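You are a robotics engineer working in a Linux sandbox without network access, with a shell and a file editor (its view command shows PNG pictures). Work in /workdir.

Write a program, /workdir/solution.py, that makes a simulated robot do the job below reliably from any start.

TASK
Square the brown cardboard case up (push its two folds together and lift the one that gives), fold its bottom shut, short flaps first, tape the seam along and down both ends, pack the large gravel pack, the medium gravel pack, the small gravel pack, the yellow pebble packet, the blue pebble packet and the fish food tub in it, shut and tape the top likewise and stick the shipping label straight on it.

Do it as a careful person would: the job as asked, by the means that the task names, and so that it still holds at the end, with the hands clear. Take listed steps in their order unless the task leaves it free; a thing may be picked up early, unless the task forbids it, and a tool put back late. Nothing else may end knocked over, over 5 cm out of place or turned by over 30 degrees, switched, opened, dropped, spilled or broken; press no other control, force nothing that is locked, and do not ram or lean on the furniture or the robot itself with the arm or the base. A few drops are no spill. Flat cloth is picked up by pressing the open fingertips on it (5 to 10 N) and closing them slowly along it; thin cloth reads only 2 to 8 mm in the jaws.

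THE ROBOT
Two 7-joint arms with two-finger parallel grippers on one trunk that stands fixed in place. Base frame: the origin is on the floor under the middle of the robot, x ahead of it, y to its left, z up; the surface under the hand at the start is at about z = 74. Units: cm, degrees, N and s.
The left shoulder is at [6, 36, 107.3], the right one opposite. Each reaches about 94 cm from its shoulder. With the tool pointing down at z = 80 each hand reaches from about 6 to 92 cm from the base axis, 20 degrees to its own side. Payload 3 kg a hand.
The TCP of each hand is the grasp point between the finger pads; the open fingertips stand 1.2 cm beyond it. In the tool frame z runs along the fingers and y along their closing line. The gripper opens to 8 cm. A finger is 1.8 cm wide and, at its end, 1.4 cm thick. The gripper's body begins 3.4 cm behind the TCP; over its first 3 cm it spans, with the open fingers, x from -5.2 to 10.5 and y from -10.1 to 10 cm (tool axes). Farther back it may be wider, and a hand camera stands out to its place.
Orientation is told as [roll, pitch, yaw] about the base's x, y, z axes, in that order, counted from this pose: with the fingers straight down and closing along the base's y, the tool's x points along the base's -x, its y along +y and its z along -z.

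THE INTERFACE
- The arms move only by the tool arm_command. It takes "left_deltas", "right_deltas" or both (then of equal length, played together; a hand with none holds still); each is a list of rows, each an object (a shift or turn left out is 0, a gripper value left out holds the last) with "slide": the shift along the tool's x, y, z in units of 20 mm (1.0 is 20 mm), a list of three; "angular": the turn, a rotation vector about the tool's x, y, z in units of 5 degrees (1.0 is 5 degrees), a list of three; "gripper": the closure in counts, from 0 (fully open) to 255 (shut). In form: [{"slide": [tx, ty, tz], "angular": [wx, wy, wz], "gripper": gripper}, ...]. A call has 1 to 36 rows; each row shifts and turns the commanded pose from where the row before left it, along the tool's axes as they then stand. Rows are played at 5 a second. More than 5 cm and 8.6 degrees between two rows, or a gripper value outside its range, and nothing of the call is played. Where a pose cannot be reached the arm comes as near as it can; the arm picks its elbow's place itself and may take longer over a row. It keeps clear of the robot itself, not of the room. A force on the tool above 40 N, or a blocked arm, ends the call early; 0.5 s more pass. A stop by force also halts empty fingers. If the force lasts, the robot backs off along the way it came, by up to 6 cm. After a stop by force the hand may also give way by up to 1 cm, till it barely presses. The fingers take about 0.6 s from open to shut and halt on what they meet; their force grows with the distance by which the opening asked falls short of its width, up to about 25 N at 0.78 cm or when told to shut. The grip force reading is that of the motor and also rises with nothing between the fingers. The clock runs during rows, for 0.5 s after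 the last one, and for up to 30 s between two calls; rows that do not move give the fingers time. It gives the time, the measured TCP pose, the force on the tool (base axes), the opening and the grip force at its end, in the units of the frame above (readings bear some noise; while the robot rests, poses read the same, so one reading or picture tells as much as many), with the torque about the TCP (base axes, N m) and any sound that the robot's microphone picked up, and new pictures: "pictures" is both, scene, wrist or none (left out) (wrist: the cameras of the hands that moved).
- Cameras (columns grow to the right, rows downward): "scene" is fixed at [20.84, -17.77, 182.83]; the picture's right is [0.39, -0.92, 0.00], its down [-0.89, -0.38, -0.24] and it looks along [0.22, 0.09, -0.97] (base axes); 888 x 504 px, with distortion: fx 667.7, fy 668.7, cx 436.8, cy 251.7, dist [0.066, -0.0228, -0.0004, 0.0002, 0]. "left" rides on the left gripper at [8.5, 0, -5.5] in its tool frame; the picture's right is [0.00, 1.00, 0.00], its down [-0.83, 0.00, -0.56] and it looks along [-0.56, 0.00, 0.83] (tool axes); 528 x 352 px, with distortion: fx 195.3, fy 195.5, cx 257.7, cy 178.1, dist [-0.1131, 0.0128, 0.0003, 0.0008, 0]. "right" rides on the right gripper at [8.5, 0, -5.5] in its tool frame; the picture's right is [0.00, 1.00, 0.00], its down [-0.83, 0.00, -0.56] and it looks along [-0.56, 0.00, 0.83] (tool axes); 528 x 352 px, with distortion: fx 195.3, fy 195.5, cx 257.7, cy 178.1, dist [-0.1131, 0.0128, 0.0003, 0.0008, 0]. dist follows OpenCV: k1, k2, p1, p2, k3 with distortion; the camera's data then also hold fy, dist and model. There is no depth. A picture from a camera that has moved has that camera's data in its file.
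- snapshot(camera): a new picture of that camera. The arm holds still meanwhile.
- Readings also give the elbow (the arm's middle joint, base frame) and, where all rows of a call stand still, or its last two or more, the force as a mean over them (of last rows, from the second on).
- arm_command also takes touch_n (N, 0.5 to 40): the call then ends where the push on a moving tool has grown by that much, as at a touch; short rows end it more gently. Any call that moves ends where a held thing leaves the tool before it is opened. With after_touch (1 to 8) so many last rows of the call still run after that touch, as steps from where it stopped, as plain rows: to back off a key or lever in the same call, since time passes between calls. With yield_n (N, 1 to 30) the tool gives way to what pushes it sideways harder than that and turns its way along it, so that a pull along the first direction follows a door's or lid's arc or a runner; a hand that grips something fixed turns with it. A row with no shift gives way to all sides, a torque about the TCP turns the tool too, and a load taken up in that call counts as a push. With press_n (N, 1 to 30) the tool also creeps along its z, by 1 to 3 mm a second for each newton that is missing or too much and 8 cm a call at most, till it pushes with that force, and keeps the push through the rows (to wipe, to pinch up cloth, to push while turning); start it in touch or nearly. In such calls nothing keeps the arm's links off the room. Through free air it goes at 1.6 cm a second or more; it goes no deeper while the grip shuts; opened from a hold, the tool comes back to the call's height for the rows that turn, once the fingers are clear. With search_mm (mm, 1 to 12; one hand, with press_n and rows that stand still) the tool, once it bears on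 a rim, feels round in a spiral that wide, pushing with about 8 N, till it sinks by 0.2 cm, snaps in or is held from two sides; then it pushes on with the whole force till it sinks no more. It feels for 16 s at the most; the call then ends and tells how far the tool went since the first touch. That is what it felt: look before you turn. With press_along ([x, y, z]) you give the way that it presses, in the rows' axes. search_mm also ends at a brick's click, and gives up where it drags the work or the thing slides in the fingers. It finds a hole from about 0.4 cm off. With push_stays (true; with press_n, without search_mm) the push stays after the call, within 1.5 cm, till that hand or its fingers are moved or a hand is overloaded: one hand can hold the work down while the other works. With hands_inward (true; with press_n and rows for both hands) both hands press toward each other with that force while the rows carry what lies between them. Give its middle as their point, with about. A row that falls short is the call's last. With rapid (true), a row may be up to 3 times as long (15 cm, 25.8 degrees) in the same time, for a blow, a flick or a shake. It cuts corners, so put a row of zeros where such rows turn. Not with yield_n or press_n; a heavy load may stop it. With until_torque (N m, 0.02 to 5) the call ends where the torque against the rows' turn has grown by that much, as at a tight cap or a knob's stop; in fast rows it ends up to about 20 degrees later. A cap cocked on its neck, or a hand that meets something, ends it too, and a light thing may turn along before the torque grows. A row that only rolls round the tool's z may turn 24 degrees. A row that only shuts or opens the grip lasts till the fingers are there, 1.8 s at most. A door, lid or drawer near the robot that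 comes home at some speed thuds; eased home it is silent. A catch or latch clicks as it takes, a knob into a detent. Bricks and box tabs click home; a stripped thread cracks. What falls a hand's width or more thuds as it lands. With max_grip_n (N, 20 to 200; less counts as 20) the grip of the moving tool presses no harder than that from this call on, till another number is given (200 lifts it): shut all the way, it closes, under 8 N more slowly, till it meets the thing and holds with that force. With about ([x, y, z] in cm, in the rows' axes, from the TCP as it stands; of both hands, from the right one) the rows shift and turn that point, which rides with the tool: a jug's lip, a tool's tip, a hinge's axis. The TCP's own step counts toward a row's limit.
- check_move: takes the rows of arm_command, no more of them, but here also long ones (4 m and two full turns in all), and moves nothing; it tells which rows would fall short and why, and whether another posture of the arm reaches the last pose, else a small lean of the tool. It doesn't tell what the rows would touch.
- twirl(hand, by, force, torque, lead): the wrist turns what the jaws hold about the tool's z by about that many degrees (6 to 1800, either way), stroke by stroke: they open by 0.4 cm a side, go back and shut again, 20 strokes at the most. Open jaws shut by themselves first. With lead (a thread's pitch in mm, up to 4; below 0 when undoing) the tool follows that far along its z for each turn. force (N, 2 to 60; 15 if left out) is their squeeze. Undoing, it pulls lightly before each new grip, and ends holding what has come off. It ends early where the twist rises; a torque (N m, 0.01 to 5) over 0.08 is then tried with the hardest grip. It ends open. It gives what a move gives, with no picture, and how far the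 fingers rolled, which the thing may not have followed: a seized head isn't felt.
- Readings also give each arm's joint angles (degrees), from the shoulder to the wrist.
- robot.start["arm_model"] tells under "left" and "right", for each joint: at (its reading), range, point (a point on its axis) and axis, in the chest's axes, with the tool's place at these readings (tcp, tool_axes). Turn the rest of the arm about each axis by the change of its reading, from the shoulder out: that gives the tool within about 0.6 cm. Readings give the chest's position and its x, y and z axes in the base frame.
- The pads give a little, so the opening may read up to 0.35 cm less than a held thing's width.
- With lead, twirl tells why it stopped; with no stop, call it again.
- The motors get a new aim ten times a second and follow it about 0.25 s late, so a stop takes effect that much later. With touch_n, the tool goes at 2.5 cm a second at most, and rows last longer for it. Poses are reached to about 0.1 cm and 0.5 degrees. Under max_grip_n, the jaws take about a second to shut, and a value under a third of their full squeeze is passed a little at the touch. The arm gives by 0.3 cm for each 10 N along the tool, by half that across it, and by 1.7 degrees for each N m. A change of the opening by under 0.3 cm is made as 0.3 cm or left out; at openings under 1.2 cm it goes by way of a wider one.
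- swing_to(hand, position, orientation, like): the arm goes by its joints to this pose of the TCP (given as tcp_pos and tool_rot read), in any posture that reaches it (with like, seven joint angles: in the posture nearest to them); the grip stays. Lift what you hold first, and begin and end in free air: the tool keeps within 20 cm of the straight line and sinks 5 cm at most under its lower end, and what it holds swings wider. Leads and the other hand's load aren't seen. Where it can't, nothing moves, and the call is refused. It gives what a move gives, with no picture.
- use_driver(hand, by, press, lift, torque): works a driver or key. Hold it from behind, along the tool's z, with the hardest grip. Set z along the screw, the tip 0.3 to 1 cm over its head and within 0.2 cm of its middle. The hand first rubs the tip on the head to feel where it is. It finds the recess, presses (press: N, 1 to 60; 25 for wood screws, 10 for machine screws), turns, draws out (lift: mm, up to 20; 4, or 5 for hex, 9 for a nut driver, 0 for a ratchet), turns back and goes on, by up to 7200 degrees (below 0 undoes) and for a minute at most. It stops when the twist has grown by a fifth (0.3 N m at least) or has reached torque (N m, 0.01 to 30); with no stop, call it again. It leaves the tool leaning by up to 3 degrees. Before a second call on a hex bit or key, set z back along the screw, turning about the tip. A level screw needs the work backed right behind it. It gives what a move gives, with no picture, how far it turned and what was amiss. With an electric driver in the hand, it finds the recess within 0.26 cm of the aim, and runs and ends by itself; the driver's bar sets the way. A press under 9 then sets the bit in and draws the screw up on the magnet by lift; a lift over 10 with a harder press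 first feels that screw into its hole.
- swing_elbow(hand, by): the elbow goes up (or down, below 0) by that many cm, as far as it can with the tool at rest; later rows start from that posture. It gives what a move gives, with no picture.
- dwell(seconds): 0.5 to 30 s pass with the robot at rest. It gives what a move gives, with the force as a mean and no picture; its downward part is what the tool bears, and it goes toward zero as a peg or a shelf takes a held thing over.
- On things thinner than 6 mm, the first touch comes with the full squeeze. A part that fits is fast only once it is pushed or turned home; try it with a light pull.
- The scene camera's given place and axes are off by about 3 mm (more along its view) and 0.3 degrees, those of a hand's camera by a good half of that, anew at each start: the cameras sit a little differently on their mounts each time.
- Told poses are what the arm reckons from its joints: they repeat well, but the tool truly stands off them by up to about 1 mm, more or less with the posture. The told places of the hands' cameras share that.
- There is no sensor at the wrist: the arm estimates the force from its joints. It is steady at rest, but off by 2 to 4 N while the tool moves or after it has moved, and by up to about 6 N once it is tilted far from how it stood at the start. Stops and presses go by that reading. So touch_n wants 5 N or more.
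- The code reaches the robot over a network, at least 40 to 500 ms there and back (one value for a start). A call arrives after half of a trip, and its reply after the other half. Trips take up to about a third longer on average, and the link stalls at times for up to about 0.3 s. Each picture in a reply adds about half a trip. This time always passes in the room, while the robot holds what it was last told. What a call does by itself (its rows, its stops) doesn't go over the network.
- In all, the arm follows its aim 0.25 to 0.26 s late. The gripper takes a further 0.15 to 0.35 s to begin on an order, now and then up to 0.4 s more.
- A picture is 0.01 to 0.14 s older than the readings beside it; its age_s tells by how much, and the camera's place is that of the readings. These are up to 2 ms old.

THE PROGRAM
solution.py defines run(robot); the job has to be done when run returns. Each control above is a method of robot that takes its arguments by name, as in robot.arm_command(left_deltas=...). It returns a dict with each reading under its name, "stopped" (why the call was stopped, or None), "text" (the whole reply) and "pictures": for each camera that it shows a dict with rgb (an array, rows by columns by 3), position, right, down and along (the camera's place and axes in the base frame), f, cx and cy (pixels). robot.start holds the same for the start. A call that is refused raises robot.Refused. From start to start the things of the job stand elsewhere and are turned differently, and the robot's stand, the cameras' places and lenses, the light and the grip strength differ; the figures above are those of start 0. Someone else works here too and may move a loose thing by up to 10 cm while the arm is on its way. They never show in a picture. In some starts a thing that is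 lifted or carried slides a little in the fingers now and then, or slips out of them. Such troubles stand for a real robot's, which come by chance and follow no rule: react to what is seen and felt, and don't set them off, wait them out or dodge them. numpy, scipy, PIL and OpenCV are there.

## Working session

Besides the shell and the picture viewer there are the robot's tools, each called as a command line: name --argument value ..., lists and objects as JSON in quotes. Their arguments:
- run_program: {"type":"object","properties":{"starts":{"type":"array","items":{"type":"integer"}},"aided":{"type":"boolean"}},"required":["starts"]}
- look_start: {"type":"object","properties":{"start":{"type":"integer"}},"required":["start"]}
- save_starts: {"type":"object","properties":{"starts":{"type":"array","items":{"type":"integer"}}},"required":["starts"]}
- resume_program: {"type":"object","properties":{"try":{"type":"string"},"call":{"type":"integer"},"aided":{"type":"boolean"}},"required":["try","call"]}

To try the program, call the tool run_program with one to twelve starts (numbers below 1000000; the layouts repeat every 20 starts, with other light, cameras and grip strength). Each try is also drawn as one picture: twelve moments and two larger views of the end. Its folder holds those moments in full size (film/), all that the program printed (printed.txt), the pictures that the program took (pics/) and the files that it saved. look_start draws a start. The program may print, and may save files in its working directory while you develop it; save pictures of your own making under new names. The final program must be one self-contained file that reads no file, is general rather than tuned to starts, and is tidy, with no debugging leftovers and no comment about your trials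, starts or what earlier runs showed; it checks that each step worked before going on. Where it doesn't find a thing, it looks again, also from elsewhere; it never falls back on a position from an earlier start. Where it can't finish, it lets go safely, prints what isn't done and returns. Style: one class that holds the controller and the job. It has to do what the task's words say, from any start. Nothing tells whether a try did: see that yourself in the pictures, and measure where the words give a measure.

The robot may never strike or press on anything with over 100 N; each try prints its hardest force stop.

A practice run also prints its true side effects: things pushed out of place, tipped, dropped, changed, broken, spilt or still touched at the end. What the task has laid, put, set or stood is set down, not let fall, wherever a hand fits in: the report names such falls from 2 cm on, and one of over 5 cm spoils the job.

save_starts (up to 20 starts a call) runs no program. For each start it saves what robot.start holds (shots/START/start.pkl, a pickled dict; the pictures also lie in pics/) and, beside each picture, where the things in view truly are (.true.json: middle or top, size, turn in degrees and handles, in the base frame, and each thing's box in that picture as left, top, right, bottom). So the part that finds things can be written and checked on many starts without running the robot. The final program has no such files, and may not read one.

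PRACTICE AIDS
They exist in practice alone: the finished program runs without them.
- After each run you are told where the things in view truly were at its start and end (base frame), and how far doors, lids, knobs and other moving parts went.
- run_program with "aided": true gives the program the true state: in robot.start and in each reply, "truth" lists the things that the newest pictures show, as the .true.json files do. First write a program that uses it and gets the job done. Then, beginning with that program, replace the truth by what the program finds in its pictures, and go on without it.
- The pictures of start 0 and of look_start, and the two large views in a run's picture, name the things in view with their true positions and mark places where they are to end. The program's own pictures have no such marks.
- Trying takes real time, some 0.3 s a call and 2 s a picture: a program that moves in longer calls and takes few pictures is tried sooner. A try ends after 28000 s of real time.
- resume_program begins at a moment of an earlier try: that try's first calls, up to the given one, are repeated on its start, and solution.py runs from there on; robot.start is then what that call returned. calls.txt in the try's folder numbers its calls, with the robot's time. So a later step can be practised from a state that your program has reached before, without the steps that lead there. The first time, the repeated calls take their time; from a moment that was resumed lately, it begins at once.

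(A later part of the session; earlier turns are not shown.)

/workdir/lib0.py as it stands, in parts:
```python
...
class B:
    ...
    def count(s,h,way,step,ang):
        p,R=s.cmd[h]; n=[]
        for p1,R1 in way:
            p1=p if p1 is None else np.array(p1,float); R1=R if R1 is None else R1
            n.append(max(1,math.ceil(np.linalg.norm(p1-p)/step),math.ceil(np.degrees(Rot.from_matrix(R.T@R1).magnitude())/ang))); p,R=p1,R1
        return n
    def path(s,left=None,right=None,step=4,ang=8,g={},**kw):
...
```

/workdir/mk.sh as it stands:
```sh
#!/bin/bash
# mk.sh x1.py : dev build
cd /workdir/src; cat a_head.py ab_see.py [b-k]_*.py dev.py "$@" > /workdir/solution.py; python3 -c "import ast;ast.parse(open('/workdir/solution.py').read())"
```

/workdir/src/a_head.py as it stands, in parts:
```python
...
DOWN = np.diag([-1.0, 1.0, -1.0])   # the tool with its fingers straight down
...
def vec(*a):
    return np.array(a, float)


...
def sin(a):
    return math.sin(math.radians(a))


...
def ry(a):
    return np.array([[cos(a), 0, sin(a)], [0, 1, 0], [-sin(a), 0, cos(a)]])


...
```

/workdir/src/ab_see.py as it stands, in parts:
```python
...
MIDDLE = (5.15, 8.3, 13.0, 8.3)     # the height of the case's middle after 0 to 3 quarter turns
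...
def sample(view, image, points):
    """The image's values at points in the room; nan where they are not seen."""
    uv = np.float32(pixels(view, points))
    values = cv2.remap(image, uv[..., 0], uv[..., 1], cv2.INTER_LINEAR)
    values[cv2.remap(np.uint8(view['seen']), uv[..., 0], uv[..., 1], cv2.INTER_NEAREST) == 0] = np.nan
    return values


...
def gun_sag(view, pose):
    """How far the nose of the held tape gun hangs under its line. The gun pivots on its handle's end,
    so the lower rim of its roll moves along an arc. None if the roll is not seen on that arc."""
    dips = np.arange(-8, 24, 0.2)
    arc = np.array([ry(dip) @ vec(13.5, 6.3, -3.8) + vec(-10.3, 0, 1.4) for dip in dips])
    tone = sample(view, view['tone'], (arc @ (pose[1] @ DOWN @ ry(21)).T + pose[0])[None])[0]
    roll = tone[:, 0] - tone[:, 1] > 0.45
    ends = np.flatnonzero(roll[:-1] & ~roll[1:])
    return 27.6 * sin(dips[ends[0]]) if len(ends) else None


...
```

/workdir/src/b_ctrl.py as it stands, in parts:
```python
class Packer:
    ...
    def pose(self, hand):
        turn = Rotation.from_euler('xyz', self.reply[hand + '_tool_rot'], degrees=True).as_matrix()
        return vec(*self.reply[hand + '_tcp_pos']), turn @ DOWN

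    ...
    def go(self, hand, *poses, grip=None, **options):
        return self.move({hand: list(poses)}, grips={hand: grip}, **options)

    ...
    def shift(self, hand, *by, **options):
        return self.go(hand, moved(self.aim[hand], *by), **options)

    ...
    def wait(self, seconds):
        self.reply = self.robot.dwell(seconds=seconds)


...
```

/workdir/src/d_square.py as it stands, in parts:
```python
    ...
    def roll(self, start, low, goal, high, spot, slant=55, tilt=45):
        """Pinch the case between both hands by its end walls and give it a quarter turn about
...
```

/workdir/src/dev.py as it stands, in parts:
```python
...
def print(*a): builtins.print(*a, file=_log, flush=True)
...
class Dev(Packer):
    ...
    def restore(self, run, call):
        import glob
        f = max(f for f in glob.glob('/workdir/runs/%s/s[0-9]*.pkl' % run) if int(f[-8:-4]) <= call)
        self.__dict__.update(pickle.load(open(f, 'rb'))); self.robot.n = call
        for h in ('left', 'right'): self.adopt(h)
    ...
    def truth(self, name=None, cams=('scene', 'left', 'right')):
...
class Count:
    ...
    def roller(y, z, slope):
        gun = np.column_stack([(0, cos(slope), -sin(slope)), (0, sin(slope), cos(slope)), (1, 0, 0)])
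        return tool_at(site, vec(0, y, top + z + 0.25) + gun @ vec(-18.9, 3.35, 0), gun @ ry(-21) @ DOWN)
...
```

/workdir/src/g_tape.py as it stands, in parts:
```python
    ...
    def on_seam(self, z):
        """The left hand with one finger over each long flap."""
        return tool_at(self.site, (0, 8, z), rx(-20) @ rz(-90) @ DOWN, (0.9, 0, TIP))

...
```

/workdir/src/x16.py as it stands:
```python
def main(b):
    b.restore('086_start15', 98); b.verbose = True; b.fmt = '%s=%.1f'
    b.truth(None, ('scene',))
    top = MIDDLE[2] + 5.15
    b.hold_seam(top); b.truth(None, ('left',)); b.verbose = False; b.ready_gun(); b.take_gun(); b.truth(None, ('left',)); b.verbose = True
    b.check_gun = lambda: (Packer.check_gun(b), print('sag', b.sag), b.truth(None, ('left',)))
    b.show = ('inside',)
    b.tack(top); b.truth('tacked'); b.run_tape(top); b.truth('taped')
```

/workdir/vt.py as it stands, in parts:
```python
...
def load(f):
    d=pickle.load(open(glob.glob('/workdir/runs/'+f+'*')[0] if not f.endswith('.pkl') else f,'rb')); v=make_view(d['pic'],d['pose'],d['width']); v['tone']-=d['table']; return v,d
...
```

View /workdir/tmp/a.png

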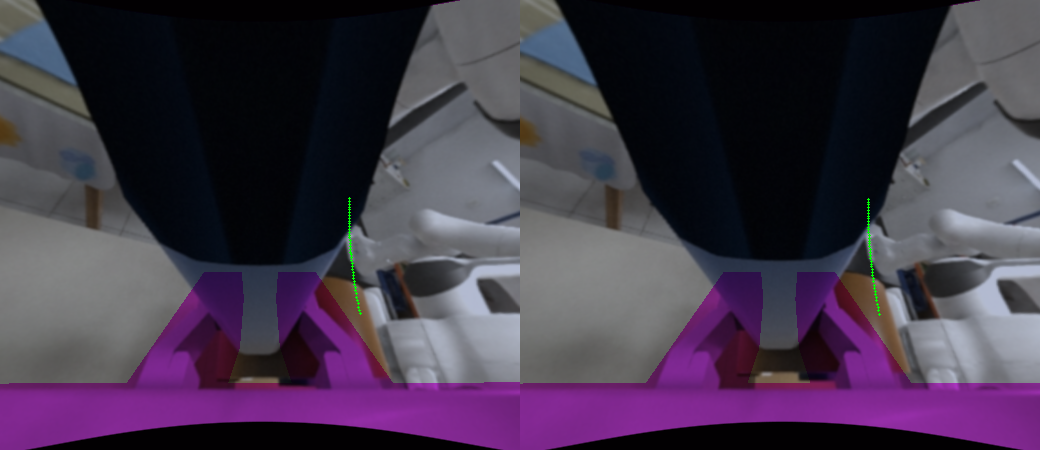

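```bash
cd /workdir && cat > tmp/t12.py <<'E'
import sys; sys.path.insert(0,'/workdir')
from vt import *
for ff in sorted(glob.glob('/workdir/runs/0[78]*/v*_gun_right.pkl')):
    if 'check' not in ff and 'return' not in ff: continue
    v,d=load(ff); pose=d['pose']
    dips = np.arange(-8, 24, 0.2)
    arc = np.array([ry(dip) @ vec(13.5, 6.3, -3.8) + vec(-10.3, 0, 1.4) for dip in dips])
    P=(arc @ (pose[1] @ DOWN @ ry(21)).T + pose[0])
    tone = sample(v, v['tone'], P[None])[0]; w=tone[:,0]-tone[:,1]
    T=d['truth']; g=np.round(ry(-21) @ DOWN @ pose[1].T @ (vec(*T['gun']['centre']) - pose[0]),1) if 'gun' in T else None
    s=gun_sag(v,pose)
    print(ff[14:-14], g, s and round(s,1), ' '.join('%.0f'%(10*x) if np.isfinite(x) else '.' for x in w[:110:4]))
E
python3 tmp/t12.py | cut -c1-170
```

```text
076_start5/v02_check [3.3 1.7 0. ] -1.1 7 7 7 7 6 6 5 5 4 3 1 -0 -1 -1 -1 -1 -1 -1 -1 -1 -1 -1 -0 -0 -1 -1 -1 -2
076_start5/v03_check [3.3 1.7 0. ] -0.6 7 7 7 7 7 7 6 6 5 4 2 -0 -1 -0 -0 -1 -1 -1 -1 -1 -1 -1 -1 -1 -1 -1 -1 -2
076_start5/v04_return [3.3 1.7 0. ] 0.4 9 9 9 9 9 8 8 8 8 8 7 5 -2 -2 -2 -2 -2 -2 -2 -2 -1 -2 -2 -2 -1 -2 -2 -2
077_start15/v12_check [3.2 1.7 0.1] -1.3 6 7 7 6 6 6 5 4 4 3 2 2 -1 -1 -1 -1 -1 -1 -1 -1 -1 -1 -1 -1 -1 -1 -1 -1
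077_start15/v13_check [3.2 1.8 0.1] -1.1 7 7 7 7 6 6 5 5 4 3 2 0 -1 -1 -1 -1 -1 -1 -1 -1 -1 -1 -1 -1 -1 -1 -1 -2
077_start15/v14_return [3.2 1.7 0. ] 0.2 11 11 11 10 10 10 10 10 10 10 7 2 -1 -1 -1 -1 -1 -1 -0 0 0 -0 -0 -0 -0 -0 -0 -1
077_start5/v12_check [ 3.4  1.7 -0.1] -0.9 7 7 7 7 7 6 6 5 4 4 2 1 -1 -1 -0 -0 -1 -1 -1 -1 -1 -1 -0 -1 -1 -1 -1 -1
077_start5/v13_check [ 3.4  1.8 -0.1] -0.6 7 7 7 7 7 7 6 6 5 4 3 2 -0 -0 -1 -1 -1 -1 -1 -1 -1 -1 -0 -1 -1 -1 -1 -1
077_start5/v14_return [ 3.6  1.8 -0.1] 0.4 9 8 8 8 8 8 8 8 7 7 6 5 -1 -2 -2 -2 -2 -2 -1 -1 -2 -1 -1 -1 -1 -1 0 0
077_start8/v12_check [3.  1.6 0.1] -0.6 8 8 8 7 7 7 6 6 5 4 3 1 -1 -1 -1 -1 -0 -1 -1 -1 -1 -1 -1 -1 -1 -0 -1 -1
077_start8/v13_check [2.9 1.7 0.2] -0.2 8 8 8 8 8 7 7 7 6 5 4 2 -2 -1 -1 -1 -1 -1 -1 -1 -1 -1 -1 -1 -1 -0 -0 -0
077_start8/v14_return [3.  1.8 0.1] 0.3 10 10 10 9 9 9 9 9 9 8 7 4 -1 -2 -2 -2 -2 -1 -0 0 0 0 0 0 0 0 0 0
077_start8/v18_check [ 3.   1.8 -0.1] 0.0 7 7 8 7 7 7 7 7 6 5 5 4 2 -0 -1 0 -0 -1 -1 -1 -1 -1 -1 -0 -0 -1 -1 -1
077_start8/v19_check [ 3.   1.7 -0.1] 0.0 8 8 8 8 7 7 7 7 6 5 5 3 1 -1 -1 -1 -1 -1 -1 -1 -1 -1 -1 -1 -1 -1 -1 -1
077_start8/v20_return [ 3.   1.8 -0.1] 0.6 10 10 9 9 9 9 9 9 9 8 8 7 3 -1 -2 -2 -2 -2 -1 -0 0 0 -0 0 0 0 0 0
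086_start15/v15_check [ 3.1  1.7 -0. ] -0.9 6 6 6 6 6 6 5 5 4 4 3 2 1 -1 -1 -1 -1 -1 -1 -1 -1 -1 -1 -1 -1 -1 -1 -1
086_start15/v16_check [3.  1.7 0. ] -0.7 6 6 6 7 6 6 6 5 5 4 3 2 2 -1 -1 -1 -1 -1 -1 -1 -1 -1 -1 -1 -1 -1 -1 -1
086_start15/v17_return [3.2 1.7 0.1] 0.3 11 11 11 11 10 10 10 10 10 9 7 3 -1 -1 -1 -1 -1 -0 0 0 0 0 -0 -0 0 0 -0 -1
086_start9/v17_check [3.1 1.8 0. ] -0.2 8 8 8 8 8 8 7 7 7 6 4 0 -1 -1 -1 -0 -1 -1 -1 -1 -1 -1 -1 -1 -1 -1 -1 -1
086_start9/v18_check [3.1 1.8 0.1] 0.0 8 9 8 8 8 8 8 8 7 7 5 1 -1 -1 -1 -0 -1 -1 -1 -1 -1 -1 -1 -1 -1 -1 -1 -1
086_start9/v19_return [3.2 1.8 0.1] 0.0 10 10 10 10 10 10 10 10 9 9 6 0 -2 -2 -2 -2 -2 -1 -0 0 0 0 0 0 0 0 0 0
088_start15/v03_check [3.2 1.7 0.3] -1.5 7 6 6 6 6 5 5 4 3 2 2 -0 -1 -1 -1 -1 -1 -1 -1 -1 -1 -1 -1 -1 -1 -1 -2 -2
```

```bash
cd /workdir && cat > ed.py <<'E'
def sub(f, a, b, n=1):
    f = '/workdir/src/' + f
    s = open(f).read(); assert s.count(a) >= 1, (f, a); open(f, 'w').write(s.replace(a, b) if n == 0 else s.replace(a, b, n))
E
python3 - <<'E'
from ed import sub
sub('ab_see.py', '''    roll = tone[:, 0] - tone[:, 1] > 0.45
    ends = np.flatnonzero(roll[:-1] & ~roll[1:])
    return 27.6 * sin(dips[ends[0]]) if len(ends) else None
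''', '''    warmth = np.nan_to_num(tone[:, 0] - tone[:, 1], nan=0.2)
    past = np.flatnonzero((np.maximum.accumulate(warmth) > 0.45) & (warmth < 0.12))
    return 27.6 * sin(dips[past[0]] - 1) if len(past) else None
''')
E
python3 tmp/t12.py | cut -c1-48 | paste - - -; ./mk.sh x16.py
```

```text
076_start5/v02_check [3.3 1.7 0. ] -0.4 7 7 7 7 	076_start5/v03_check [3.3 1.7 0. ] -0.3 7 7 7 7 	076_start5/v04_return [3.3 1.7 0. ] 0.1 9 9 9 9 
077_start15/v12_check [3.2 1.7 0.1] 0.1 6 7 7 6 	077_start15/v13_check [3.2 1.8 0.1] -0.2 7 7 7 7	077_start15/v14_return [3.2 1.7 0. ] 0.0 11 11 1
077_start5/v12_check [ 3.4  1.7 -0.1] -0.2 7 7 7	077_start5/v13_check [ 3.4  1.8 -0.1] 0.0 7 7 7 	077_start5/v14_return [ 3.6  1.8 -0.1] 0.2 9 8 8
077_start8/v12_check [3.  1.6 0.1] -0.2 8 8 8 7 	077_start8/v13_check [2.9 1.7 0.2] 0.0 8 8 8 8 8	077_start8/v14_return [3.  1.8 0.1] 0.2 10 10 10
077_start8/v18_check [ 3.   1.8 -0.1] 0.4 7 7 8 	077_start8/v19_check [ 3.   1.7 -0.1] 0.4 8 8 8 	077_start8/v20_return [ 3.   1.8 -0.1] 0.5 10 10
086_start15/v15_check [ 3.1  1.7 -0. ] 0.3 6 6 6	086_start15/v16_check [3.  1.7 0. ] 0.4 6 6 6 7 	086_start15/v17_return [3.2 1.7 0.1] 0.1 11 11 1
086_start9/v17_check [3.1 1.8 0. ] -0.2 8 8 8 8 	086_start9/v18_check [3.1 1.8 0.1] -0.1 8 9 8 8 	086_start9/v19_return [3.2 1.8 0.1] -0.1 10 10 1
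088_start15/v03_check [3.2 1.7 0.3] -0.3 7 6 6 6		
```

resume_program --try "086_start15" --call 98 --aided true

```text
start 15: the program ran to its end; ended at 328 s after 61 calls; force stops 0; side effects: tape gun is still touched; picture: runs/089_start15/film.png
truly, at the start (base frame, cm): brown cardboard case middle [38.9, -24.4, 74.1], turned -92.0 degrees; large gravel pack middle [32.7, 2.0, 76.3], turned -92.0 degrees; brown cardboard case inside top [34.5, -24.3, 82.3], turned -92.0 degrees; medium gravel pack middle [41.0, 2.0, 76.0], turned -89.0 degrees; small gravel pack middle [49.3, 2.0, 75.8], turned -86.0 degrees; yellow pebble packet middle [32.7, 12.7, 75.7], turned -88.0 degrees; blue pebble packet middle [41.0, 12.7, 75.7], turned -93.0 degrees; fish food tub middle [49.3, 12.7, 76.3], turned -90.0 degrees; shipping label middle [61.5, -55.0, 81.5], turned -90.0 degrees; brown cardboard case back wall middle [38.4, -40.4, 75.0], turned to 178.0 degrees (shut 90.0, open 0.0); brown cardboard case left wall middle [39.1, -20.4, 74.8], turned to 2.0 degrees (shut 90.0, open 0.0); brown cardboard case front top flap middle [48.0, -24.7, 74.1], turned to 0.0 degrees (shut 90.0, open 0.0); brown cardboard case back top flap middle [47.4, -40.7, 75.0], turned to 0.0 degrees (shut 90.0, open 0.0); brown cardboard case left top flap middle [47.7, -20.7, 74.8], turned to 0.0 degrees (shut 90.0, open 0.0); teal t-shirt middle [71.1, 22.9, 77.4], its own corners (two of the hem, then the upper outer ends) [[72.3, 19.7, 75.2], [73.0, 22.3, 74.5], [79.8, 28.8, 74.5], [61.2, 20.2, 74.6]], the middle of its top edge [69.5, 27.3, 74.6], 21% lying open; brown cardboard case front bottom flap middle [29.9, -24.1, 74.1], turned to 0.0 degrees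 (shut 90.0, open 0.0)
truly, at the end (base frame, cm): brown cardboard case middle [37.8, -30.8, 87.0], turned -90.0 degrees; brown cardboard case inside top [45.9, -30.9, 91.5], turned -90.0 degrees; medium gravel pack middle [41.0, 2.0, 76.0], turned -89.0 degrees; small gravel pack middle [49.3, 2.0, 75.8], turned -86.0 degrees; shipping label middle [61.5, -55.0, 81.5], turned -90.0 degrees; blue tape gun middle [44.9, -51.9, 114.1], turned 83.0 degrees; brown cardboard case left bottom flap middle [45.9, -22.9, 91.7], turned to 90.5 degrees (shut 90.0, open 0.0); brown cardboard case front bottom flap middle [41.8, -30.9, 92.0], turned to 90.3 degrees (shut 90.0, open 0.0); brown cardboard case back bottom flap middle [50.0, -31.1, 92.0], turned to 89.9 degrees (shut 90.0, open 0.0); brown cardboard case left wall middle [46.0, -18.8, 87.0], turned to 89.2 degrees (shut 90.0, open 0.0); brown cardboard case right bottom flap middle [45.9, -39.1, 91.5], turned to 92.3 degrees (shut 90.0, open 0.0); brown cardboard case back wall middle [54.1, -31.2, 87.0], turned to 90.8 degrees (shut 90.0, open 0.0); brown cardboard case left top flap middle [46.0, -18.8, 78.3], turned to -0.0 degrees (shut 90.0, open 0.0); brown cardboard case front top flap middle [37.9, -30.8, 78.0], turned to 1.1 degrees (shut 90.0, open 0.0); brown cardboard case right wall middle [45.9, -43.2, 87.0], turned to 89.2 degrees (shut 90.0, open 0.0); brown cardboard case right top flap middle [45.8, -43.2, 78.3], turned to -0.0 degrees (shut 90.0, open 0.0)
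truly, parts that move: brown cardboard case back wall turns from 90 (shut) to 0 (open) degrees: 178 at the start, 90.8 to 178 on the way, 90.8 at the end; brown cardboard case left wall turns from 90 (shut) to 0 (open) degrees: 2 at the start, 2 to 89.2 on the way, 89.2 at the end; brown cardboard case front top flap turns from 90 (shut) to 0 (open) degrees: 0 at the start, 0 to 1.1 on the way, 1.1 at the end; brown cardboard case back top flap turns from 90 (shut) to 0 (open) degrees: 0 at the start, 0 to 0 on the way, 0 at the end; brown cardboard case left top flap turns from 90 (shut) to 0 (open) degrees: 0 at the start, 0 to 0 on the way, -0 at the end; brown cardboard case front bottom flap turns from 90 (shut) to 0 (open) degrees: 0 at the start, 0 to 90.3 on the way, 90.3 at the end; brown cardboard case left bottom flap turns from 90 (shut) to 0 (open) degrees: 90.4 at the start, 90.4 to 90.5 on the way, 90.5 at the end; brown cardboard case right bottom flap turns from 90 (shut) to 0 (open) degrees: 92.3 at the start, 92.3 to 92.3 on the way, 92.3 at the end
```

```bash
cd /workdir && tail -n +9 runs/$(ls runs | sort | tail -1)/log.txt | sed -E 's/[bf]T=[0-9.]+ //g; s/[lr]B=[0-9.]+ //g; s/ tNone//; s/lW=[0-9.]+//; s/ w2.[0-9]+//; s/bear_on:[0-9]+/b/' | cut -c1-190
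```

```text
tack:1009 R(45.0 -54.3 114.4) F(2 6 -4) bB=89.9 fB=90.1  gun(3.3 1.7 0.1)t88 inside(46.0 -30.9 91.5) y-90 
sag 3.4227616193791374e-15
  truth None t=253 bB=89.9 fB=90.1  gun(3.4 1.8 0.1)t88 inside(46.0 -30.9 91.5) y-90
tack:1011 R(45.3 -40.2 110.9) F(3 4 -5) bB=90.0 fB=90.1  gun(3.4 1.7 0.1)t88 inside(46.0 -30.9 91.5) y-90 
b R(45.3 -40.2 109.5) F(4 5 -1) bB=90.0 fB=90.3  gun(3.4 1.7 0.1)t88 inside(46.0 -30.9 91.5) y-90 
b R(45.3 -40.3 109.5) F(4 4 4) bB=90.0 fB=90.3  gun(3.4 1.8 0.1)t88 inside(46.0 -30.9 91.5) y-90  heard: rip
b R(45.2 -44.2 109.2) F(2 6 4) bB=90.1 fB=90.3  gun(3.3 1.8 0.1)t88 inside(45.9 -30.9 91.5) y-90  heard: rip, rip
tack:1015 R(45.2 -44.2 119.3) F(3 4 -4) bB=90.1 fB=90.3  gun(3.4 1.7 0.1)t88 inside(45.9 -30.9 91.5) y-90  heard: snap
tack:1016 R(45.1 -52.2 115.2) F(2 5 -3) bB=90.1 fB=90.3  gun(3.3 1.7 0.1)t88 inside(46.0 -30.9 91.5) y-90 
tack:1019 L(45.9 -23.5 101.1) F(0 0 -2) bB=90.1 fB=90.3  gun(3.3 1.8 0.1)t88 inside(45.9 -30.9 91.5) y-90 
  truth tacked t=267 bB=90.1 fB=90.3  gun(3.3 1.8 0.1)t88 inside(45.9 -30.9 91.5) y-90
run_tape:1031 R(45.1 -52.2 115.2) F(3 6 -3) bB=90.1 fB=90.3  gun(3.3 1.8 0.1)t88 inside(45.9 -30.9 91.5) y-90 
sag -0.09634197906017124
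  truth None t=269 bB=90.1 fB=90.3  gun(3.3 1.8 0.1)t88 inside(45.9 -30.9 91.5) y-90
run_tape:1033 L(39.2 -22.8 94.7) F(0 1 1) bB=90.1 fB=90.3  gun(3.3 1.8 0.1)t88 inside(45.9 -30.9 91.5) y-90 
run_tape:1034 L(39.1 -23.0 93.5) F(0 1 17) bB=90.0 fB=90.3  gun(3.4 1.8 0.1)t88 inside(45.9 -30.9 91.5) y-90 
run_tape:1035 R(45.5 -14.9 104.7) F(2 6 -2) bB=90.0 fB=90.3  gun(3.4 1.7 0.1)t87 inside(45.9 -30.9 91.5) y-90 
b R(45.4 -17.3 104.8) F(3 9 -4) bB=90.0 fB=90.3  gun(3.4 1.8 0.1)t87 inside(45.9 -30.9 91.5) y-90 
b R(45.5 -17.8 104.7) F(2 9 -2) bB=90.0 fB=90.3  gun(3.3 1.9 0.1)t87 inside(45.9 -30.9 91.5) y-90 
b R(45.4 -18.2 104.7) F(2 10 -3) bB=90.0 fB=90.3  gun(3.3 2.0 0.1)t87 inside(45.9 -30.9 91.5) y-90 
b R(45.4 -18.7 106.8) F(2 6 -2) bB=90.0 fB=90.3  gun(3.4 1.9 0.1)t87 inside(45.9 -30.9 91.5) y-90 
b R(45.4 -19.0 106.7) F(3 9 -2) bB=90.0 fB=90.3  gun(3.4 2.0 0.1)t87 inside(45.9 -30.9 91.5) y-90  heard: rip
run_tape:1038 R(45.4 -22.4 108.4) F(3 9 -5) bB=90.0 fB=90.3  gun(3.4 1.9 0.1)t87 inside(45.9 -30.9 91.5) y-90  heard: rip
run_tape:1039 R(45.3 -26.2 108.9) F(2 10 -1) bB=90.0 fB=90.3  gun(3.5 1.7 0.1)t88 inside(45.9 -30.9 91.5) y-90  heard: rip
b R(45.2 -32.6 108.2) F(2 4 3) bB=90.0 fB=90.3  gun(3.5 1.9 0.1)t87 inside(45.9 -30.9 91.5) y-90  heard: rip
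b R(45.1 -36.7 108.2) F(2 6 2) bB=90.0 fB=90.3  gun(3.5 2.0 0.1)t87 inside(45.9 -30.9 91.5) y-90  heard: rip, rip
b R(45.0 -40.6 108.2) F(3 5 4) bB=90.0 fB=90.3  gun(3.4 2.0 0.1)t87 inside(45.9 -30.9 91.5) y-90  heard: rip
b R(44.9 -44.6 108.2) F(4 6 2) bB=90.0 fB=90.3  gun(3.4 2.0 0.1)t87 inside(45.9 -30.9 91.5) y-90  heard: rip, rip
b R(44.8 -48.7 108.2) F(4 5 3) bB=90.0 fB=90.3  gun(3.4 2.0 0.1)t87 inside(45.9 -30.9 91.5) y-90  heard: rip
run_tape:1043 R(44.7 -51.6 108.2) F(4 6 4) bB=90.0 fB=90.3  gun(3.4 1.9 0.1)t87 inside(45.9 -30.9 91.5) y-90  heard: rip
run_tape:1044 R(44.5 -61.7 97.9) F(4 7 -4) bB=90.0 fB=90.3  gun(3.6 1.7 0.2)t90 inside(45.9 -30.9 91.5) y-90 
b R(44.6 -61.0 97.7) F(3 2 -4) bB=90.0 fB=90.3  gun(3.6 1.7 0.2)t90 inside(45.9 -30.9 91.5) y-90  heard: rip
b R(44.6 -61.0 95.7) F(3 1 -4) bB=90.0 fB=90.3  gun(3.6 1.7 0.2)t90 inside(45.9 -30.9 91.5) y-90  heard: rip
b R(44.6 -61.0 94.0) F(2 3 -2) bB=90.0 fB=90.3  gun(3.6 1.6 0.2)t89 inside(45.9 -30.9 91.5) y-90  heard: rip
run_tape:1048 R(44.7 -55.3 116.2) F(2 4 -4) bB=89.9 fB=90.3  gun(3.6 1.6 0.1)t88 inside(45.9 -30.9 91.5) y-90  heard: snap
run_tape:1049 L(39.2 -22.8 103.5) F(0 1 0) bB=89.9 fB=90.3  gun(3.6 1.6 0.1)t87 inside(45.9 -30.9 91.5) y-90 
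  truth taped t=327 bB=89.9 fB=90.3  gun(3.6 1.6 0.1)t87 inside(45.9 -30.9 91.5) y-90
confirm  tape 0.4/0.37
```

```bash
cd /workdir && sed -i "s/086_start15', 98/086_start9', 113/" src/x16.py && ./mk.sh x16.py; cat > vb.sh <<'E'
#!/bin/bash
tail -n +${1:-1} /workdir/runs/$(ls /workdir/runs | sort | tail -1)/log.txt | sed -E 's/[bf]T=[0-9.]+ //g; s/[lr]B=[0-9.]+ //g; s/ tNone//; s/[lr]W=[0-9.]+//; s/ w2.[0-9]+//; s/bear_on:[0-9]+/b/; s/heard: //; s/inside/in/; s/  +/ /g' | cut -c1-${2:-190}
E
chmod +x vb.sh
```

```text
(no output)
```

resume_program --try "086_start9" --call 113 --aided true

```text
start 9: the program ran to its end; ended at 359 s after 59 calls; force stops 0; side effects: tape gun is still touched; picture: runs/090_start9/film.png
truly, at the start (base frame, cm): brown cardboard case middle [62.6, -9.2, 74.1], turned -89.0 degrees; large gravel pack middle [52.7, 12.0, 76.3], turned -92.0 degrees; brown cardboard case inside top [58.1, -9.3, 82.3], turned -89.0 degrees; medium gravel pack middle [61.0, 12.0, 76.0], turned -89.0 degrees; small gravel pack middle [69.3, 12.0, 75.8], turned -86.0 degrees; yellow pebble packet middle [52.7, 22.7, 75.7], turned -88.0 degrees; blue pebble packet middle [61.0, 22.7, 75.7], turned -93.0 degrees; fish food tub middle [69.3, 22.7, 76.3], turned -90.0 degrees; shipping label middle [81.5, -45.0, 81.5], turned -90.0 degrees; brown cardboard case back wall middle [62.8, -25.2, 75.0], turned to 178.0 degrees (shut 90.0, open 0.0); brown cardboard case back bottom flap middle [53.7, -25.3, 75.0], turned to 0.0 degrees (shut 90.0, open 0.0); order tray middle [61.0, 16.5, 74.6], turned -90.0 degrees; brown cardboard case back top flap middle [71.8, -25.1, 75.0], turned to 0.0 degrees (shut 90.0, open 0.0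); brown cardboard case front bottom flap middle [53.6, -9.3, 74.1], turned to 0.0 degrees (shut 90.0, open 0.0); brown cardboard case left bottom flap middle [53.9, -5.3, 74.8], turned to 0.0 degrees (shut 90.0, open 0.0); brown cardboard case left wall middle [62.6, -5.2, 74.8], turned to 2.0 degrees (shut 90.0, open 0.0)
truly, at the end (base frame, cm): brown cardboard case middle [44.6, -20.8, 87.0], turned -91.0 degrees; large gravel pack middle [52.7, 12.0, 76.3], turned -92.0 degrees; brown cardboard case inside top [52.8, -20.9, 91.5], turned -91.0 degrees; medium gravel pack middle [61.0, 12.0, 76.0], turned -89.0 degrees; small gravel pack middle [69.3, 12.0, 75.8], turned -86.0 degrees; yellow pebble packet middle [52.7, 22.7, 75.7], turned -88.0 degrees; blue pebble packet middle [61.0, 22.7, 75.7], turned -93.0 degrees; fish food tub middle [69.3, 22.7, 76.3], turned -90.0 degrees; shipping label middle [81.5, -45.0, 81.5], turned -90.0 degrees; blue tape gun middle [51.5, -42.1, 114.5], turned 85.0 degrees; brown cardboard case left bottom flap middle [52.9, -12.9, 91.5], turned to 92.3 degrees (shut 90.0, open 0.0); brown cardboard case front bottom flap middle [48.7, -20.9, 92.0], turned to 90.4 degrees (shut 90.0, open 0.0); brown cardboard case back bottom flap middle [56.9, -21.2, 92.0], turned to 90.3 degrees (shut 90.0, open 0.0); brown cardboard case left wall middle [53.0, -8.9, 87.0], turned to 89.2 degrees (shut 90.0, open 0.0); brown cardboard case right bottom flap middle [52.7, -29.2, 91.4], turned to 93.5 degrees (shut 90.0, open 0.0); brown cardboard case back wall middle [61.0, -21.3, 87.0], turned to 90.8 degrees (shut 90.0, open 0.0)
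truly, parts that move: brown cardboard case back wall turns from 90 (shut) to 0 (open) degrees: 178 at the start, 45.7 to 178 on the way, 90.8 at the end; brown cardboard case back bottom flap turns from 90 (shut) to 0 (open) degrees: 0 at the start, 0 to 90.4 on the way, 90.3 at the end; brown cardboard case back top flap turns from 90 (shut) to 0 (open) degrees: 0 at the start, 0 to 1.1 on the way, 1.1 at the end; brown cardboard case front bottom flap turns from 90 (shut) to 0 (open) degrees: 0 at the start, 0 to 90.4 on the way, 90.4 at the end; brown cardboard case left bottom flap turns from 90 (shut) to 0 (open) degrees: 0 at the start, 0 to 149.7 on the way, 92.3 at the end; brown cardboard case left wall turns from 90 (shut) to 0 (open) degrees: 2 at the start, 2 to 134.3 on the way, 89.2 at the end; brown cardboard case front top flap turns from 90 (shut) to 0 (open) degrees: 0 at the start, 0 to 2.4 on the way, 1.5 at the end; brown cardboard case left top flap turns from 90 (shut) to 0 (open) degrees: 0 at the start, 0 to 0 on the way, -0 at the end
```

```bash
cd /workdir && ./vb.sh 3
```

```text
hold_seam:987 L(53.0 -13.7 100.5) F(1 1 -2) bB=53.0 fB=52.3 
hold_seam:988 L(53.1 -13.6 94.0) F(1 2 8) bB=84.8 fB=84.6 
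hold_seam:989 L(53.1 -13.6 93.6) F(1 3 12) w7.88 bB=90.4 fB=90.3 
 truth None t=260 bB=90.4 fB=90.3 rB=93.6
c123 tape gun(64.2 -57.2 9.3) (0, 0, 2.9) err(nan nan nan) q0.58 
 truth None t=280 bB=90.4 fB=90.3 gun(3.4 1.8 0.1)t2
tack:1009 R(51.9 -44.5 114.5) F(0 -2 -2) bB=90.4 fB=90.3 gun(3.4 1.8 0.1)t88 in(52.9 -21.0 91.5) y-91 
sag -0.4816864176690215
 truth None t=284 bB=90.4 fB=90.3 gun(3.3 1.8 0.1)t88 in(52.9 -21.0 91.5) y-91
tack:1011 R(51.5 -30.4 110.9) F(0 -2 -2) bB=90.4 fB=90.3 gun(3.3 1.8 0.1)t88 in(52.9 -21.0 91.5) y-91 
b R(51.6 -30.4 109.6) F(0 -2 -2) bB=90.4 fB=90.3 gun(3.4 1.8 0.1)t88 in(52.9 -21.0 91.5) y-91 
b R(51.6 -30.4 109.5) F(0 -3 4) bB=90.4 fB=90.4 gun(3.3 1.8 0.1)t88 in(52.9 -21.0 91.5) y-91 rip
b R(51.6 -34.3 109.3) F(1 -2 6) bB=90.4 fB=90.4 gun(3.4 1.8 0.1)t88 in(52.9 -21.0 91.5) y-91 rip
tack:1015 R(51.6 -34.4 119.3) F(-1 -3 -2) bB=90.4 fB=90.4 gun(3.3 1.7 0.1)t88 in(52.9 -21.0 91.5) y-91 snap
tack:1016 R(51.4 -42.4 115.3) F(0 -3 -2) bB=90.4 fB=90.3 gun(3.4 1.8 0.1)t88 in(52.9 -21.0 91.5) y-91 
tack:1019 L(53.0 -13.6 101.0) F(0 0 0) bB=90.4 fB=90.3 gun(3.3 1.7 0.1)t88 in(52.9 -20.9 91.5) y-91 
 truth tacked t=298 bB=90.4 fB=90.3 gun(3.4 1.8 0.1)t88 in(52.9 -20.9 91.5) y-91
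run_tape:1031 R(51.4 -42.4 115.3) F(0 -3 -2) bB=90.4 fB=90.3 gun(3.4 1.8 0.1)t88 in(52.9 -20.9 91.5) y-91 
sag -0.4816864176690215
 truth None t=300 bB=90.4 fB=90.3 gun(3.4 1.8 0.1)t88 in(52.9 -20.9 91.5) y-91
run_tape:1033 L(46.3 -12.9 94.5) F(3 -1 2) bB=90.4 fB=90.3 gun(3.4 1.8 0.1)t88 in(52.9 -20.9 91.5) y-91 
run_tape:1034 L(46.2 -12.9 93.6) F(2 -1 26) bB=90.4 fB=90.3 gun(3.4 1.8 0.1)t88 in(52.9 -20.9 91.5) y-91 
run_tape:1035 R(51.8 -5.0 104.9) F(-1 -2 -2) bB=90.4 fB=90.4 gun(3.4 1.8 0.1)t88 in(52.9 -20.9 91.5) y-91 
b R(51.8 -7.3 104.9) F(0 6 0) bB=90.4 fB=90.4 gun(3.3 1.8 0.1)t88 in(52.9 -20.9 91.5) y-91 rip
b R(51.8 -8.6 106.9) F(0 5 -3) bB=90.4 fB=90.4 gun(3.4 1.8 0.1)t87 in(52.9 -20.9 91.5) y-91 rip
run_tape:1038 R(51.8 -11.9 108.6) F(1 6 -3) bB=90.3 fB=90.4 gun(3.3 1.8 0.1)t88 in(52.8 -20.9 91.5) y-91 rip
run_tape:1039 R(51.8 -16.2 109.1) F(0 1 1) bB=90.3 fB=90.4 gun(3.4 1.7 0.1)t88 in(52.8 -20.9 91.5) y-91 rip
b R(51.6 -22.7 108.7) F(0 -3 6) bB=90.3 fB=90.4 gun(3.3 1.8 0.1)t88 in(52.8 -20.9 91.5) y-91 rip, rip
b R(51.5 -26.7 108.6) F(0 -1 6) bB=90.3 fB=90.4 gun(3.3 1.8 0.1)t88 in(52.8 -20.9 91.5) y-91 rip
b R(51.5 -30.7 108.6) F(1 -2 7) bB=90.3 fB=90.4 gun(3.4 1.7 0.0)t88 in(52.8 -20.9 91.5) y-91 rip
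b R(51.4 -34.7 108.6) F(0 -3 9) bB=90.3 fB=90.4 gun(3.4 1.8 0.1)t88 in(52.8 -20.9 91.5) y-91 rip, rip
b R(51.3 -38.7 108.5) F(0 -2 7) bB=90.3 fB=90.4 gun(3.3 1.7 0.1)t88 in(52.8 -20.9 91.5) y-91 rip
run_tape:1043 R(51.2 -41.7 108.5) F(0 -2 8) bB=90.3 fB=90.4 gun(3.3 1.7 0.1)t88 in(52.8 -20.9 91.5) y-91 rip
run_tape:1044 R(51.1 -51.7 97.9) F(0 -4 -2) bB=90.3 fB=90.4 gun(3.4 1.7 0.1)t90 in(52.8 -20.9 91.5) y-91 
b R(51.1 -51.0 97.8) F(0 -5 -1) bB=90.3 fB=90.4 gun(3.4 1.8 0.1)t90 in(52.8 -20.9 91.5) y-91 
b R(51.1 -51.0 97.8) F(1 -6 -1) bB=90.3 fB=90.4 gun(3.4 1.8 0.0)t90 in(52.8 -20.9 91.5) y-91 rip
b R(51.1 -51.0 95.8) F(-1 -8 0) bB=90.3 fB=90.4 gun(3.4 1.8 0.1)t90 in(52.8 -20.9 91.5) y-91 rip
b R(51.0 -50.9 94.1) F(1 -8 -1) bB=90.3 fB=90.4 gun(3.4 1.7 0.1)t90 in(52.8 -20.9 91.5) y-91 rip
run_tape:1048 R(51.3 -45.4 116.2) F(0 -3 -3) bB=90.3 fB=90.4 gun(3.3 1.7 0.1)t88 in(52.8 -20.9 91.5) y-91 snap
run_tape:1049 L(46.4 -12.9 103.5) F(1 1 1) bB=90.3 fB=90.4 gun(3.3 1.7 0.2)t88 in(52.8 -20.9 91.5) y-91 
 truth taped t=358 bB=90.3 fB=90.4 gun(3.3 1.7 0.2)t88 in(52.8 -20.9 91.5) y-91
confirm tape 0.5/0.37
```

```bash
cd /workdir && python3 - <<'E'
import pickle,glob
for f in sorted(glob.glob('runs/086_start[19]*/v1[3-9]*.pkl')+glob.glob('runs/077_start5/v1[1-5]*.pkl')):
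    d=pickle.load(open(f,'rb')); T=d['truth']
    if 'start13' in f: continue
    print(f[5:], {k:t['now'] for k,t in T.items() if 'now' in t and k[1]=='B'}, T.get('inside',{}).get('top'), T.get('inside',{}).get('yaw'))
E
sed -n '122,192p' runs/086_start9/calls.txt | awk '{printf "%s ", $0; if (NR%3==0) print ""}' | cut -c1-200
```

```text
077_start5/v11_find_gun_right.pkl {'lB': 90.0, 'fB': 90.3, 'bB': 90.1, 'rB': 91.1} [52.7, -24.5, 91.5] -90.0
077_start5/v12_check_gun_right.pkl {'lB': 90.0, 'fB': 90.3, 'bB': 90.1, 'rB': 91.1} [52.7, -24.5, 91.5] -90.0
077_start5/v13_check_gun_right.pkl {'lB': 89.5, 'fB': 85.9, 'bB': 85.8, 'rB': 91.1} [52.7, -24.5, 91.5] -90.0
077_start5/v14_return_gun_right.pkl {'lB': 90.0, 'fB': 90.3, 'bB': 86.2, 'rB': 91.1} [52.6, -24.4, 91.5] -90.0
077_start5/v15_find_case_left.pkl {'lB': 90.0, 'rB': 91.1, 'fB': 90.3, 'bB': 86.2} [52.6, -24.4, 91.5] -90.0
086_start15/v13_find_gun_right.pkl {'lB': 90.4, 'fB': 89.3, 'bB': 89.2, 'rB': 92.3} None None
086_start15/v14_take_gun_right.pkl {'lB': 90.4, 'fB': 89.4, 'bB': 89.3, 'rB': 92.3} None None
086_start15/v15_check_gun_right.pkl {'lB': 90.4, 'fB': 89.5, 'bB': 89.4, 'rB': 92.3} None None
086_start15/v16_check_gun_right.pkl {'lB': 90.4, 'fB': 85.9, 'bB': 85.5, 'rB': 92.3} None None
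086_start15/v17_return_gun_right.pkl {'lB': 90.3, 'fB': 90.3, 'bB': 86.0, 'rB': 92.3} [46.2, -30.8, 91.5] -89.0
086_start15/v18_find_case_left.pkl {'lB': 90.3, 'rB': 92.3, 'fB': 90.3, 'bB': 86.0} [46.2, -30.8, 91.5] -89.0
086_start15/v19_find_case_right.pkl {'lB': 90.3, 'rB': 92.3, 'fB': 90.3, 'bB': 86.0} [46.2, -30.8, 91.5] -89.0
086_start9/v13_find_case_left.pkl {'lB': 91.2, 'rB': 93.6, 'fB': 52.3, 'bB': 53.0} [52.9, -20.9, 91.5] -91.0
086_start9/v14_find_case_right.pkl {'lB': 91.2, 'rB': 93.6, 'fB': 52.3, 'bB': 53.0} None None
086_start9/v15_find_gun_right.pkl {'lB': 91.2, 'fB': 90.3, 'bB': 90.4, 'rB': 93.6} None None
086_start9/v16_take_gun_right.pkl {'lB': 91.2, 'fB': 90.3, 'bB': 90.4, 'rB': 93.6} None None
086_start9/v17_check_gun_right.pkl {'lB': 91.2, 'fB': 90.3, 'bB': 90.4, 'rB': 93.6} None None
086_start9/v18_check_gun_right.pkl {'lB': 91.3, 'fB': 86.1, 'bB': 86.0, 'rB': 93.5} None None
086_start9/v19_return_gun_right.pkl {'lB': 91.3, 'fB': 90.3, 'bB': 87.1, 'rB': 93.5} [55.0, -18.8, 91.5] -79.0
122 265.7 s arm_command 123 267.1 s swing_to 124 268.6 s arm_command 
125 270.4 s arm_command 126 270.6 s snapshot 127 272.9 s arm_command 
128 274.8 s arm_command 129 276.4 s arm_command 130 279.3 s arm_command 
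131 283.1 s arm_command 132 283.3 s snapshot 133 286.2 s arm_command 
134 287.7 s arm_command 135 288.5 s arm_command 136 289.4 s arm_command 
137 292.2 s arm_command 138 295.1 s arm_command 139 296.7 s arm_command 
140 298.2 s arm_command 141 299.0 s arm_command 142 299.2 s snapshot 
143 303.6 s arm_command 144 306.3 s arm_command 145 311.8 s arm_command 
146 313.8 s arm_command 147 315.7 s arm_command 148 318.3 s arm_command 
149 322.2 s arm_command 150 326.2 s arm_command 151 328.9 s arm_command 
152 331.5 s arm_command 153 334.2 s arm_command 154 336.8 s arm_command 
155 338.1 s arm_command 156 343.1 s arm_command 157 344.2 s arm_command 
158 345.0 s arm_command 159 345.9 s arm_command 160 347.5 s arm_command 
161 348.4 s arm_command 162 349.2 s arm_command 163 350.1 s arm_command 
164 350.9 s arm_command 165 351.8 s arm_command 166 352.6 s arm_command 
167 353.5 s arm_command 168 354.3 s arm_command 169 355.2 s arm_command 
170 356.0 s arm_command 171 357.9 s arm_command 172 358.7 s arm_command 
173 359.6 s arm_command 174 361.2 s arm_command 175 362.1 s arm_command 
176 362.9 s arm_command 177 363.8 s arm_command 178 364.6 s arm_command 
179 365.5 s arm_command 180 366.4 s arm_command 181 367.2 s arm_command 
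182 373.1 s arm_command 183 374.9 s arm_command 184 380.8 s arm_command 
185 380.9 s snapshot 186 383.2 s arm_command 187 385.2 s arm_command 
188 386.9 s arm_command 189 388.3 s arm_command 190 390.7 s arm_command 
191 392.2 s arm_command 192 396.6 s swing_to 
```

```bash
cd /workdir && cat > src/x17.py <<'E'
def main(b):
    b.restore('086_start9', 133); b.fmt = '%s=%.1f'; b.sag = -0.19
    b.truth(None, ('scene', 'left')); b.verbose = True
    top = MIDDLE[2] + 5.15
    b.aim['left'] = b.on_seam(top - 0.5) if 0 else b.aim['left']
    for z in (1.1, 0.9, 0.7): b.go('right', b.roller(top, -2, z, 55), step=0.4, turn=2)
    b.go('right', b.roller(top, -6, 0.55, 55), step=0.4, turn=2)
    for z in (2, 4, 6, 8, 11): b.go('right', b.roller(top, -6, z, 55), step=1)
    b.go('right', b.roller(top, -14, 7, 55), step=2)
    for k in (0.4, 0.4, 7.2): b.shift('left', 0, 0, k, step=2)
    b.wait(3); b.truth('tack', ('left',))
E
./mk.sh x17.py
```

```text
(no output)
```

resume_program --try "086_start9" --call 133 --aided true

```text
start 9: the program ran to its end; ended at 307 s after 17 calls; force stops 0; side effects: tape gun is still touched; picture: runs/091_start9/film.png
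truly, at the start (base frame, cm): brown cardboard case middle [62.6, -9.2, 74.1], turned -89.0 degrees; large gravel pack middle [52.7, 12.0, 76.3], turned -92.0 degrees; brown cardboard case inside top [58.1, -9.3, 82.3], turned -89.0 degrees; medium gravel pack middle [61.0, 12.0, 76.0], turned -89.0 degrees; small gravel pack middle [69.3, 12.0, 75.8], turned -86.0 degrees; yellow pebble packet middle [52.7, 22.7, 75.7], turned -88.0 degrees; blue pebble packet middle [61.0, 22.7, 75.7], turned -93.0 degrees; fish food tub middle [69.3, 22.7, 76.3], turned -90.0 degrees; shipping label middle [81.5, -45.0, 81.5], turned -90.0 degrees; brown cardboard case back wall middle [62.8, -25.2, 75.0], turned to 178.0 degrees (shut 90.0, open 0.0); brown cardboard case back bottom flap middle [53.7, -25.3, 75.0], turned to 0.0 degrees (shut 90.0, open 0.0); order tray middle [61.0, 16.5, 74.6], turned -90.0 degrees; brown cardboard case back top flap middle [71.8, -25.1, 75.0], turned to 0.0 degrees (shut 90.0, open 0.0); brown cardboard case front bottom flap middle [53.6, -9.3, 74.1], turned to 0.0 degrees (shut 90.0, open 0.0); brown cardboard case left bottom flap middle [53.9, -5.3, 74.8], turned to 0.0 degrees (shut 90.0, open 0.0); brown cardboard case left wall middle [62.6, -5.2, 74.8], turned to 2.0 degrees (shut 90.0, open 0.0)
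truly, at the end (base frame, cm): brown cardboard case middle [44.7, -20.8, 87.0], turned -91.0 degrees; large gravel pack middle [52.7, 12.0, 76.3], turned -92.0 degrees; brown cardboard case inside top [52.9, -20.9, 91.5], turned -91.0 degrees; yellow pebble packet middle [52.7, 22.7, 75.7], turned -88.0 degrees; blue pebble packet middle [61.0, 22.7, 75.7], turned -93.0 degrees; fish food tub middle [69.3, 22.7, 76.3], turned -90.0 degrees; shipping label middle [81.5, -45.0, 81.5], turned -90.0 degrees; blue tape gun middle [51.9, -39.1, 113.9], turned 85.0 degrees; brown cardboard case left bottom flap middle [52.9, -12.9, 91.6], turned to 91.2 degrees (shut 90.0, open 0.0); brown cardboard case front bottom flap middle [48.7, -20.9, 92.3], turned to 86.0 degrees (shut 90.0, open 0.0); brown cardboard case back bottom flap middle [57.0, -21.2, 92.3], turned to 86.0 degrees (shut 90.0, open 0.0); brown cardboard case left wall middle [53.0, -8.9, 87.0], turned to 89.1 degrees (shut 90.0, open 0.0); brown cardboard case back wall middle [61.0, -21.3, 87.0], turned to 90.9 degrees (shut 90.0, open 0.0); brown cardboard case right bottom flap middle [52.8, -29.2, 91.4], turned to 93.6 degrees (shut 90.0, open 0.0); brown cardboard case left top flap middle [53.0, -8.9, 78.3], turned to -0.0 degrees (shut 90.0, open 0.0); brown cardboard case right wall middle [52.7, -33.2, 87.0], turned to 89.1 degrees (shut 90.0, open 0.0)
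truly, parts that move: brown cardboard case back wall turns from 90 (shut) to 0 (open) degrees: 178 at the start, 90.8 to 178 on the way, 90.9 at the end; brown cardboard case back bottom flap turns from 90 (shut) to 0 (open) degrees: 0 at the start, 0 to 90.4 on the way, 86 at the end; brown cardboard case back top flap turns from 90 (shut) to 0 (open) degrees: 0 at the start, 0 to 0 on the way, 0 at the end; brown cardboard case front bottom flap turns from 90 (shut) to 0 (open) degrees: 0 at the start, 0 to 90.4 on the way, 86 at the end; brown cardboard case left bottom flap turns from 90 (shut) to 0 (open) degrees: 0 at the start, 0 to 91.2 on the way, 91.2 at the end; brown cardboard case left wall turns from 90 (shut) to 0 (open) degrees: 2 at the start, 2 to 89.2 on the way, 89.1 at the end; brown cardboard case right bottom flap turns from 90 (shut) to 0 (open) degrees: 93.6 at the start, 93.6 to 93.6 on the way, 93.6 at the end; brown cardboard case right wall turns from 90 (shut) to 0 (open) degrees: 89.2 at the start, 89.1 to 89.2 on the way, 89.1 at the end
```

```bash
cd /workdir && ./vb.sh 1
```

```text
 truth None t=286 bB=90.4 fB=90.3 gun(3.0 1.7 0.1)t88
main:1483 R(52.0 -30.3 109.6) F(-1 -3 -2) bB=90.4 fB=90.3 gun(3.1 1.8 0.1)t88 
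main:1483 R(51.9 -30.3 109.4) F(-1 -3 -2) bB=90.4 fB=90.3 gun(3.1 1.8 0.0)t88 
main:1483 R(51.9 -30.3 109.3) F(0 -4 1) bB=90.4 fB=90.4 gun(3.1 1.7 0.1)t88 
main:1484 R(51.9 -34.4 109.2) F(0 -2 6) bB=90.4 fB=90.4 gun(3.1 1.8 0.1)t88 rip, rip
main:1485 R(51.8 -34.4 110.4) F(0 -3 -2) bB=90.4 fB=90.4 gun(3.1 1.7 0.0)t88 
main:1485 R(51.8 -34.3 112.5) F(0 -3 -2) bB=90.4 fB=90.3 gun(3.1 1.8 0.1)t88 
main:1485 R(51.8 -34.3 114.5) F(0 -3 -2) bB=90.4 fB=90.3 gun(3.1 1.8 0.0)t88 
main:1485 R(51.8 -34.3 116.4) F(0 -3 -3) bB=90.4 fB=90.3 gun(3.1 1.8 0.0)t88 
main:1485 R(51.8 -34.3 119.4) F(0 -4 -2) bB=90.4 fB=90.3 gun(3.1 1.8 0.1)t88 snap
main:1486 R(51.8 -42.3 115.4) F(-2 -2 0) bB=90.4 fB=90.3 gun(3.1 1.8 0.1)t88 
main:1487 L(53.0 -13.8 93.7) F(1 -1 5) bB=90.4 fB=90.3 gun(3.1 1.8 0.1)t88 
main:1487 L(53.0 -13.8 93.8) F(1 -1 0) bB=88.0 fB=87.9 gun(3.1 1.8 0.1)t88 
main:1487 L(53.0 -13.8 101.1) F(1 -1 -1) bB=86.0 fB=86.0 gun(3.1 1.8 0.1)t88 
 truth tack t=307 bB=86.0 fB=86.0 gun(3.1 1.8 0.1)t88
confirm 
```

```bash
cd /workdir && python3 - <<'E'
import pickle,cv2,numpy as np
a=pickle.load(open('runs/091_start9/tack_left.pkl','rb'))[0]['rgb']; b=pickle.load(open('runs/090_start9/tacked_left.pkl','rb'))[0]['rgb']; c=pickle.load(open('runs/089_start15/tacked_left.pkl','rb'))[0]['rgb']
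cv2.imwrite('tmp/a.png',cv2.resize(np.hstack([x[20:260,130:390] for x in (a,b,c)]),None,fx=1.5,fy=1.5,interpolation=cv2.INTER_CUBIC)[:,:,::-1])
E
```

```text
(no output)
```

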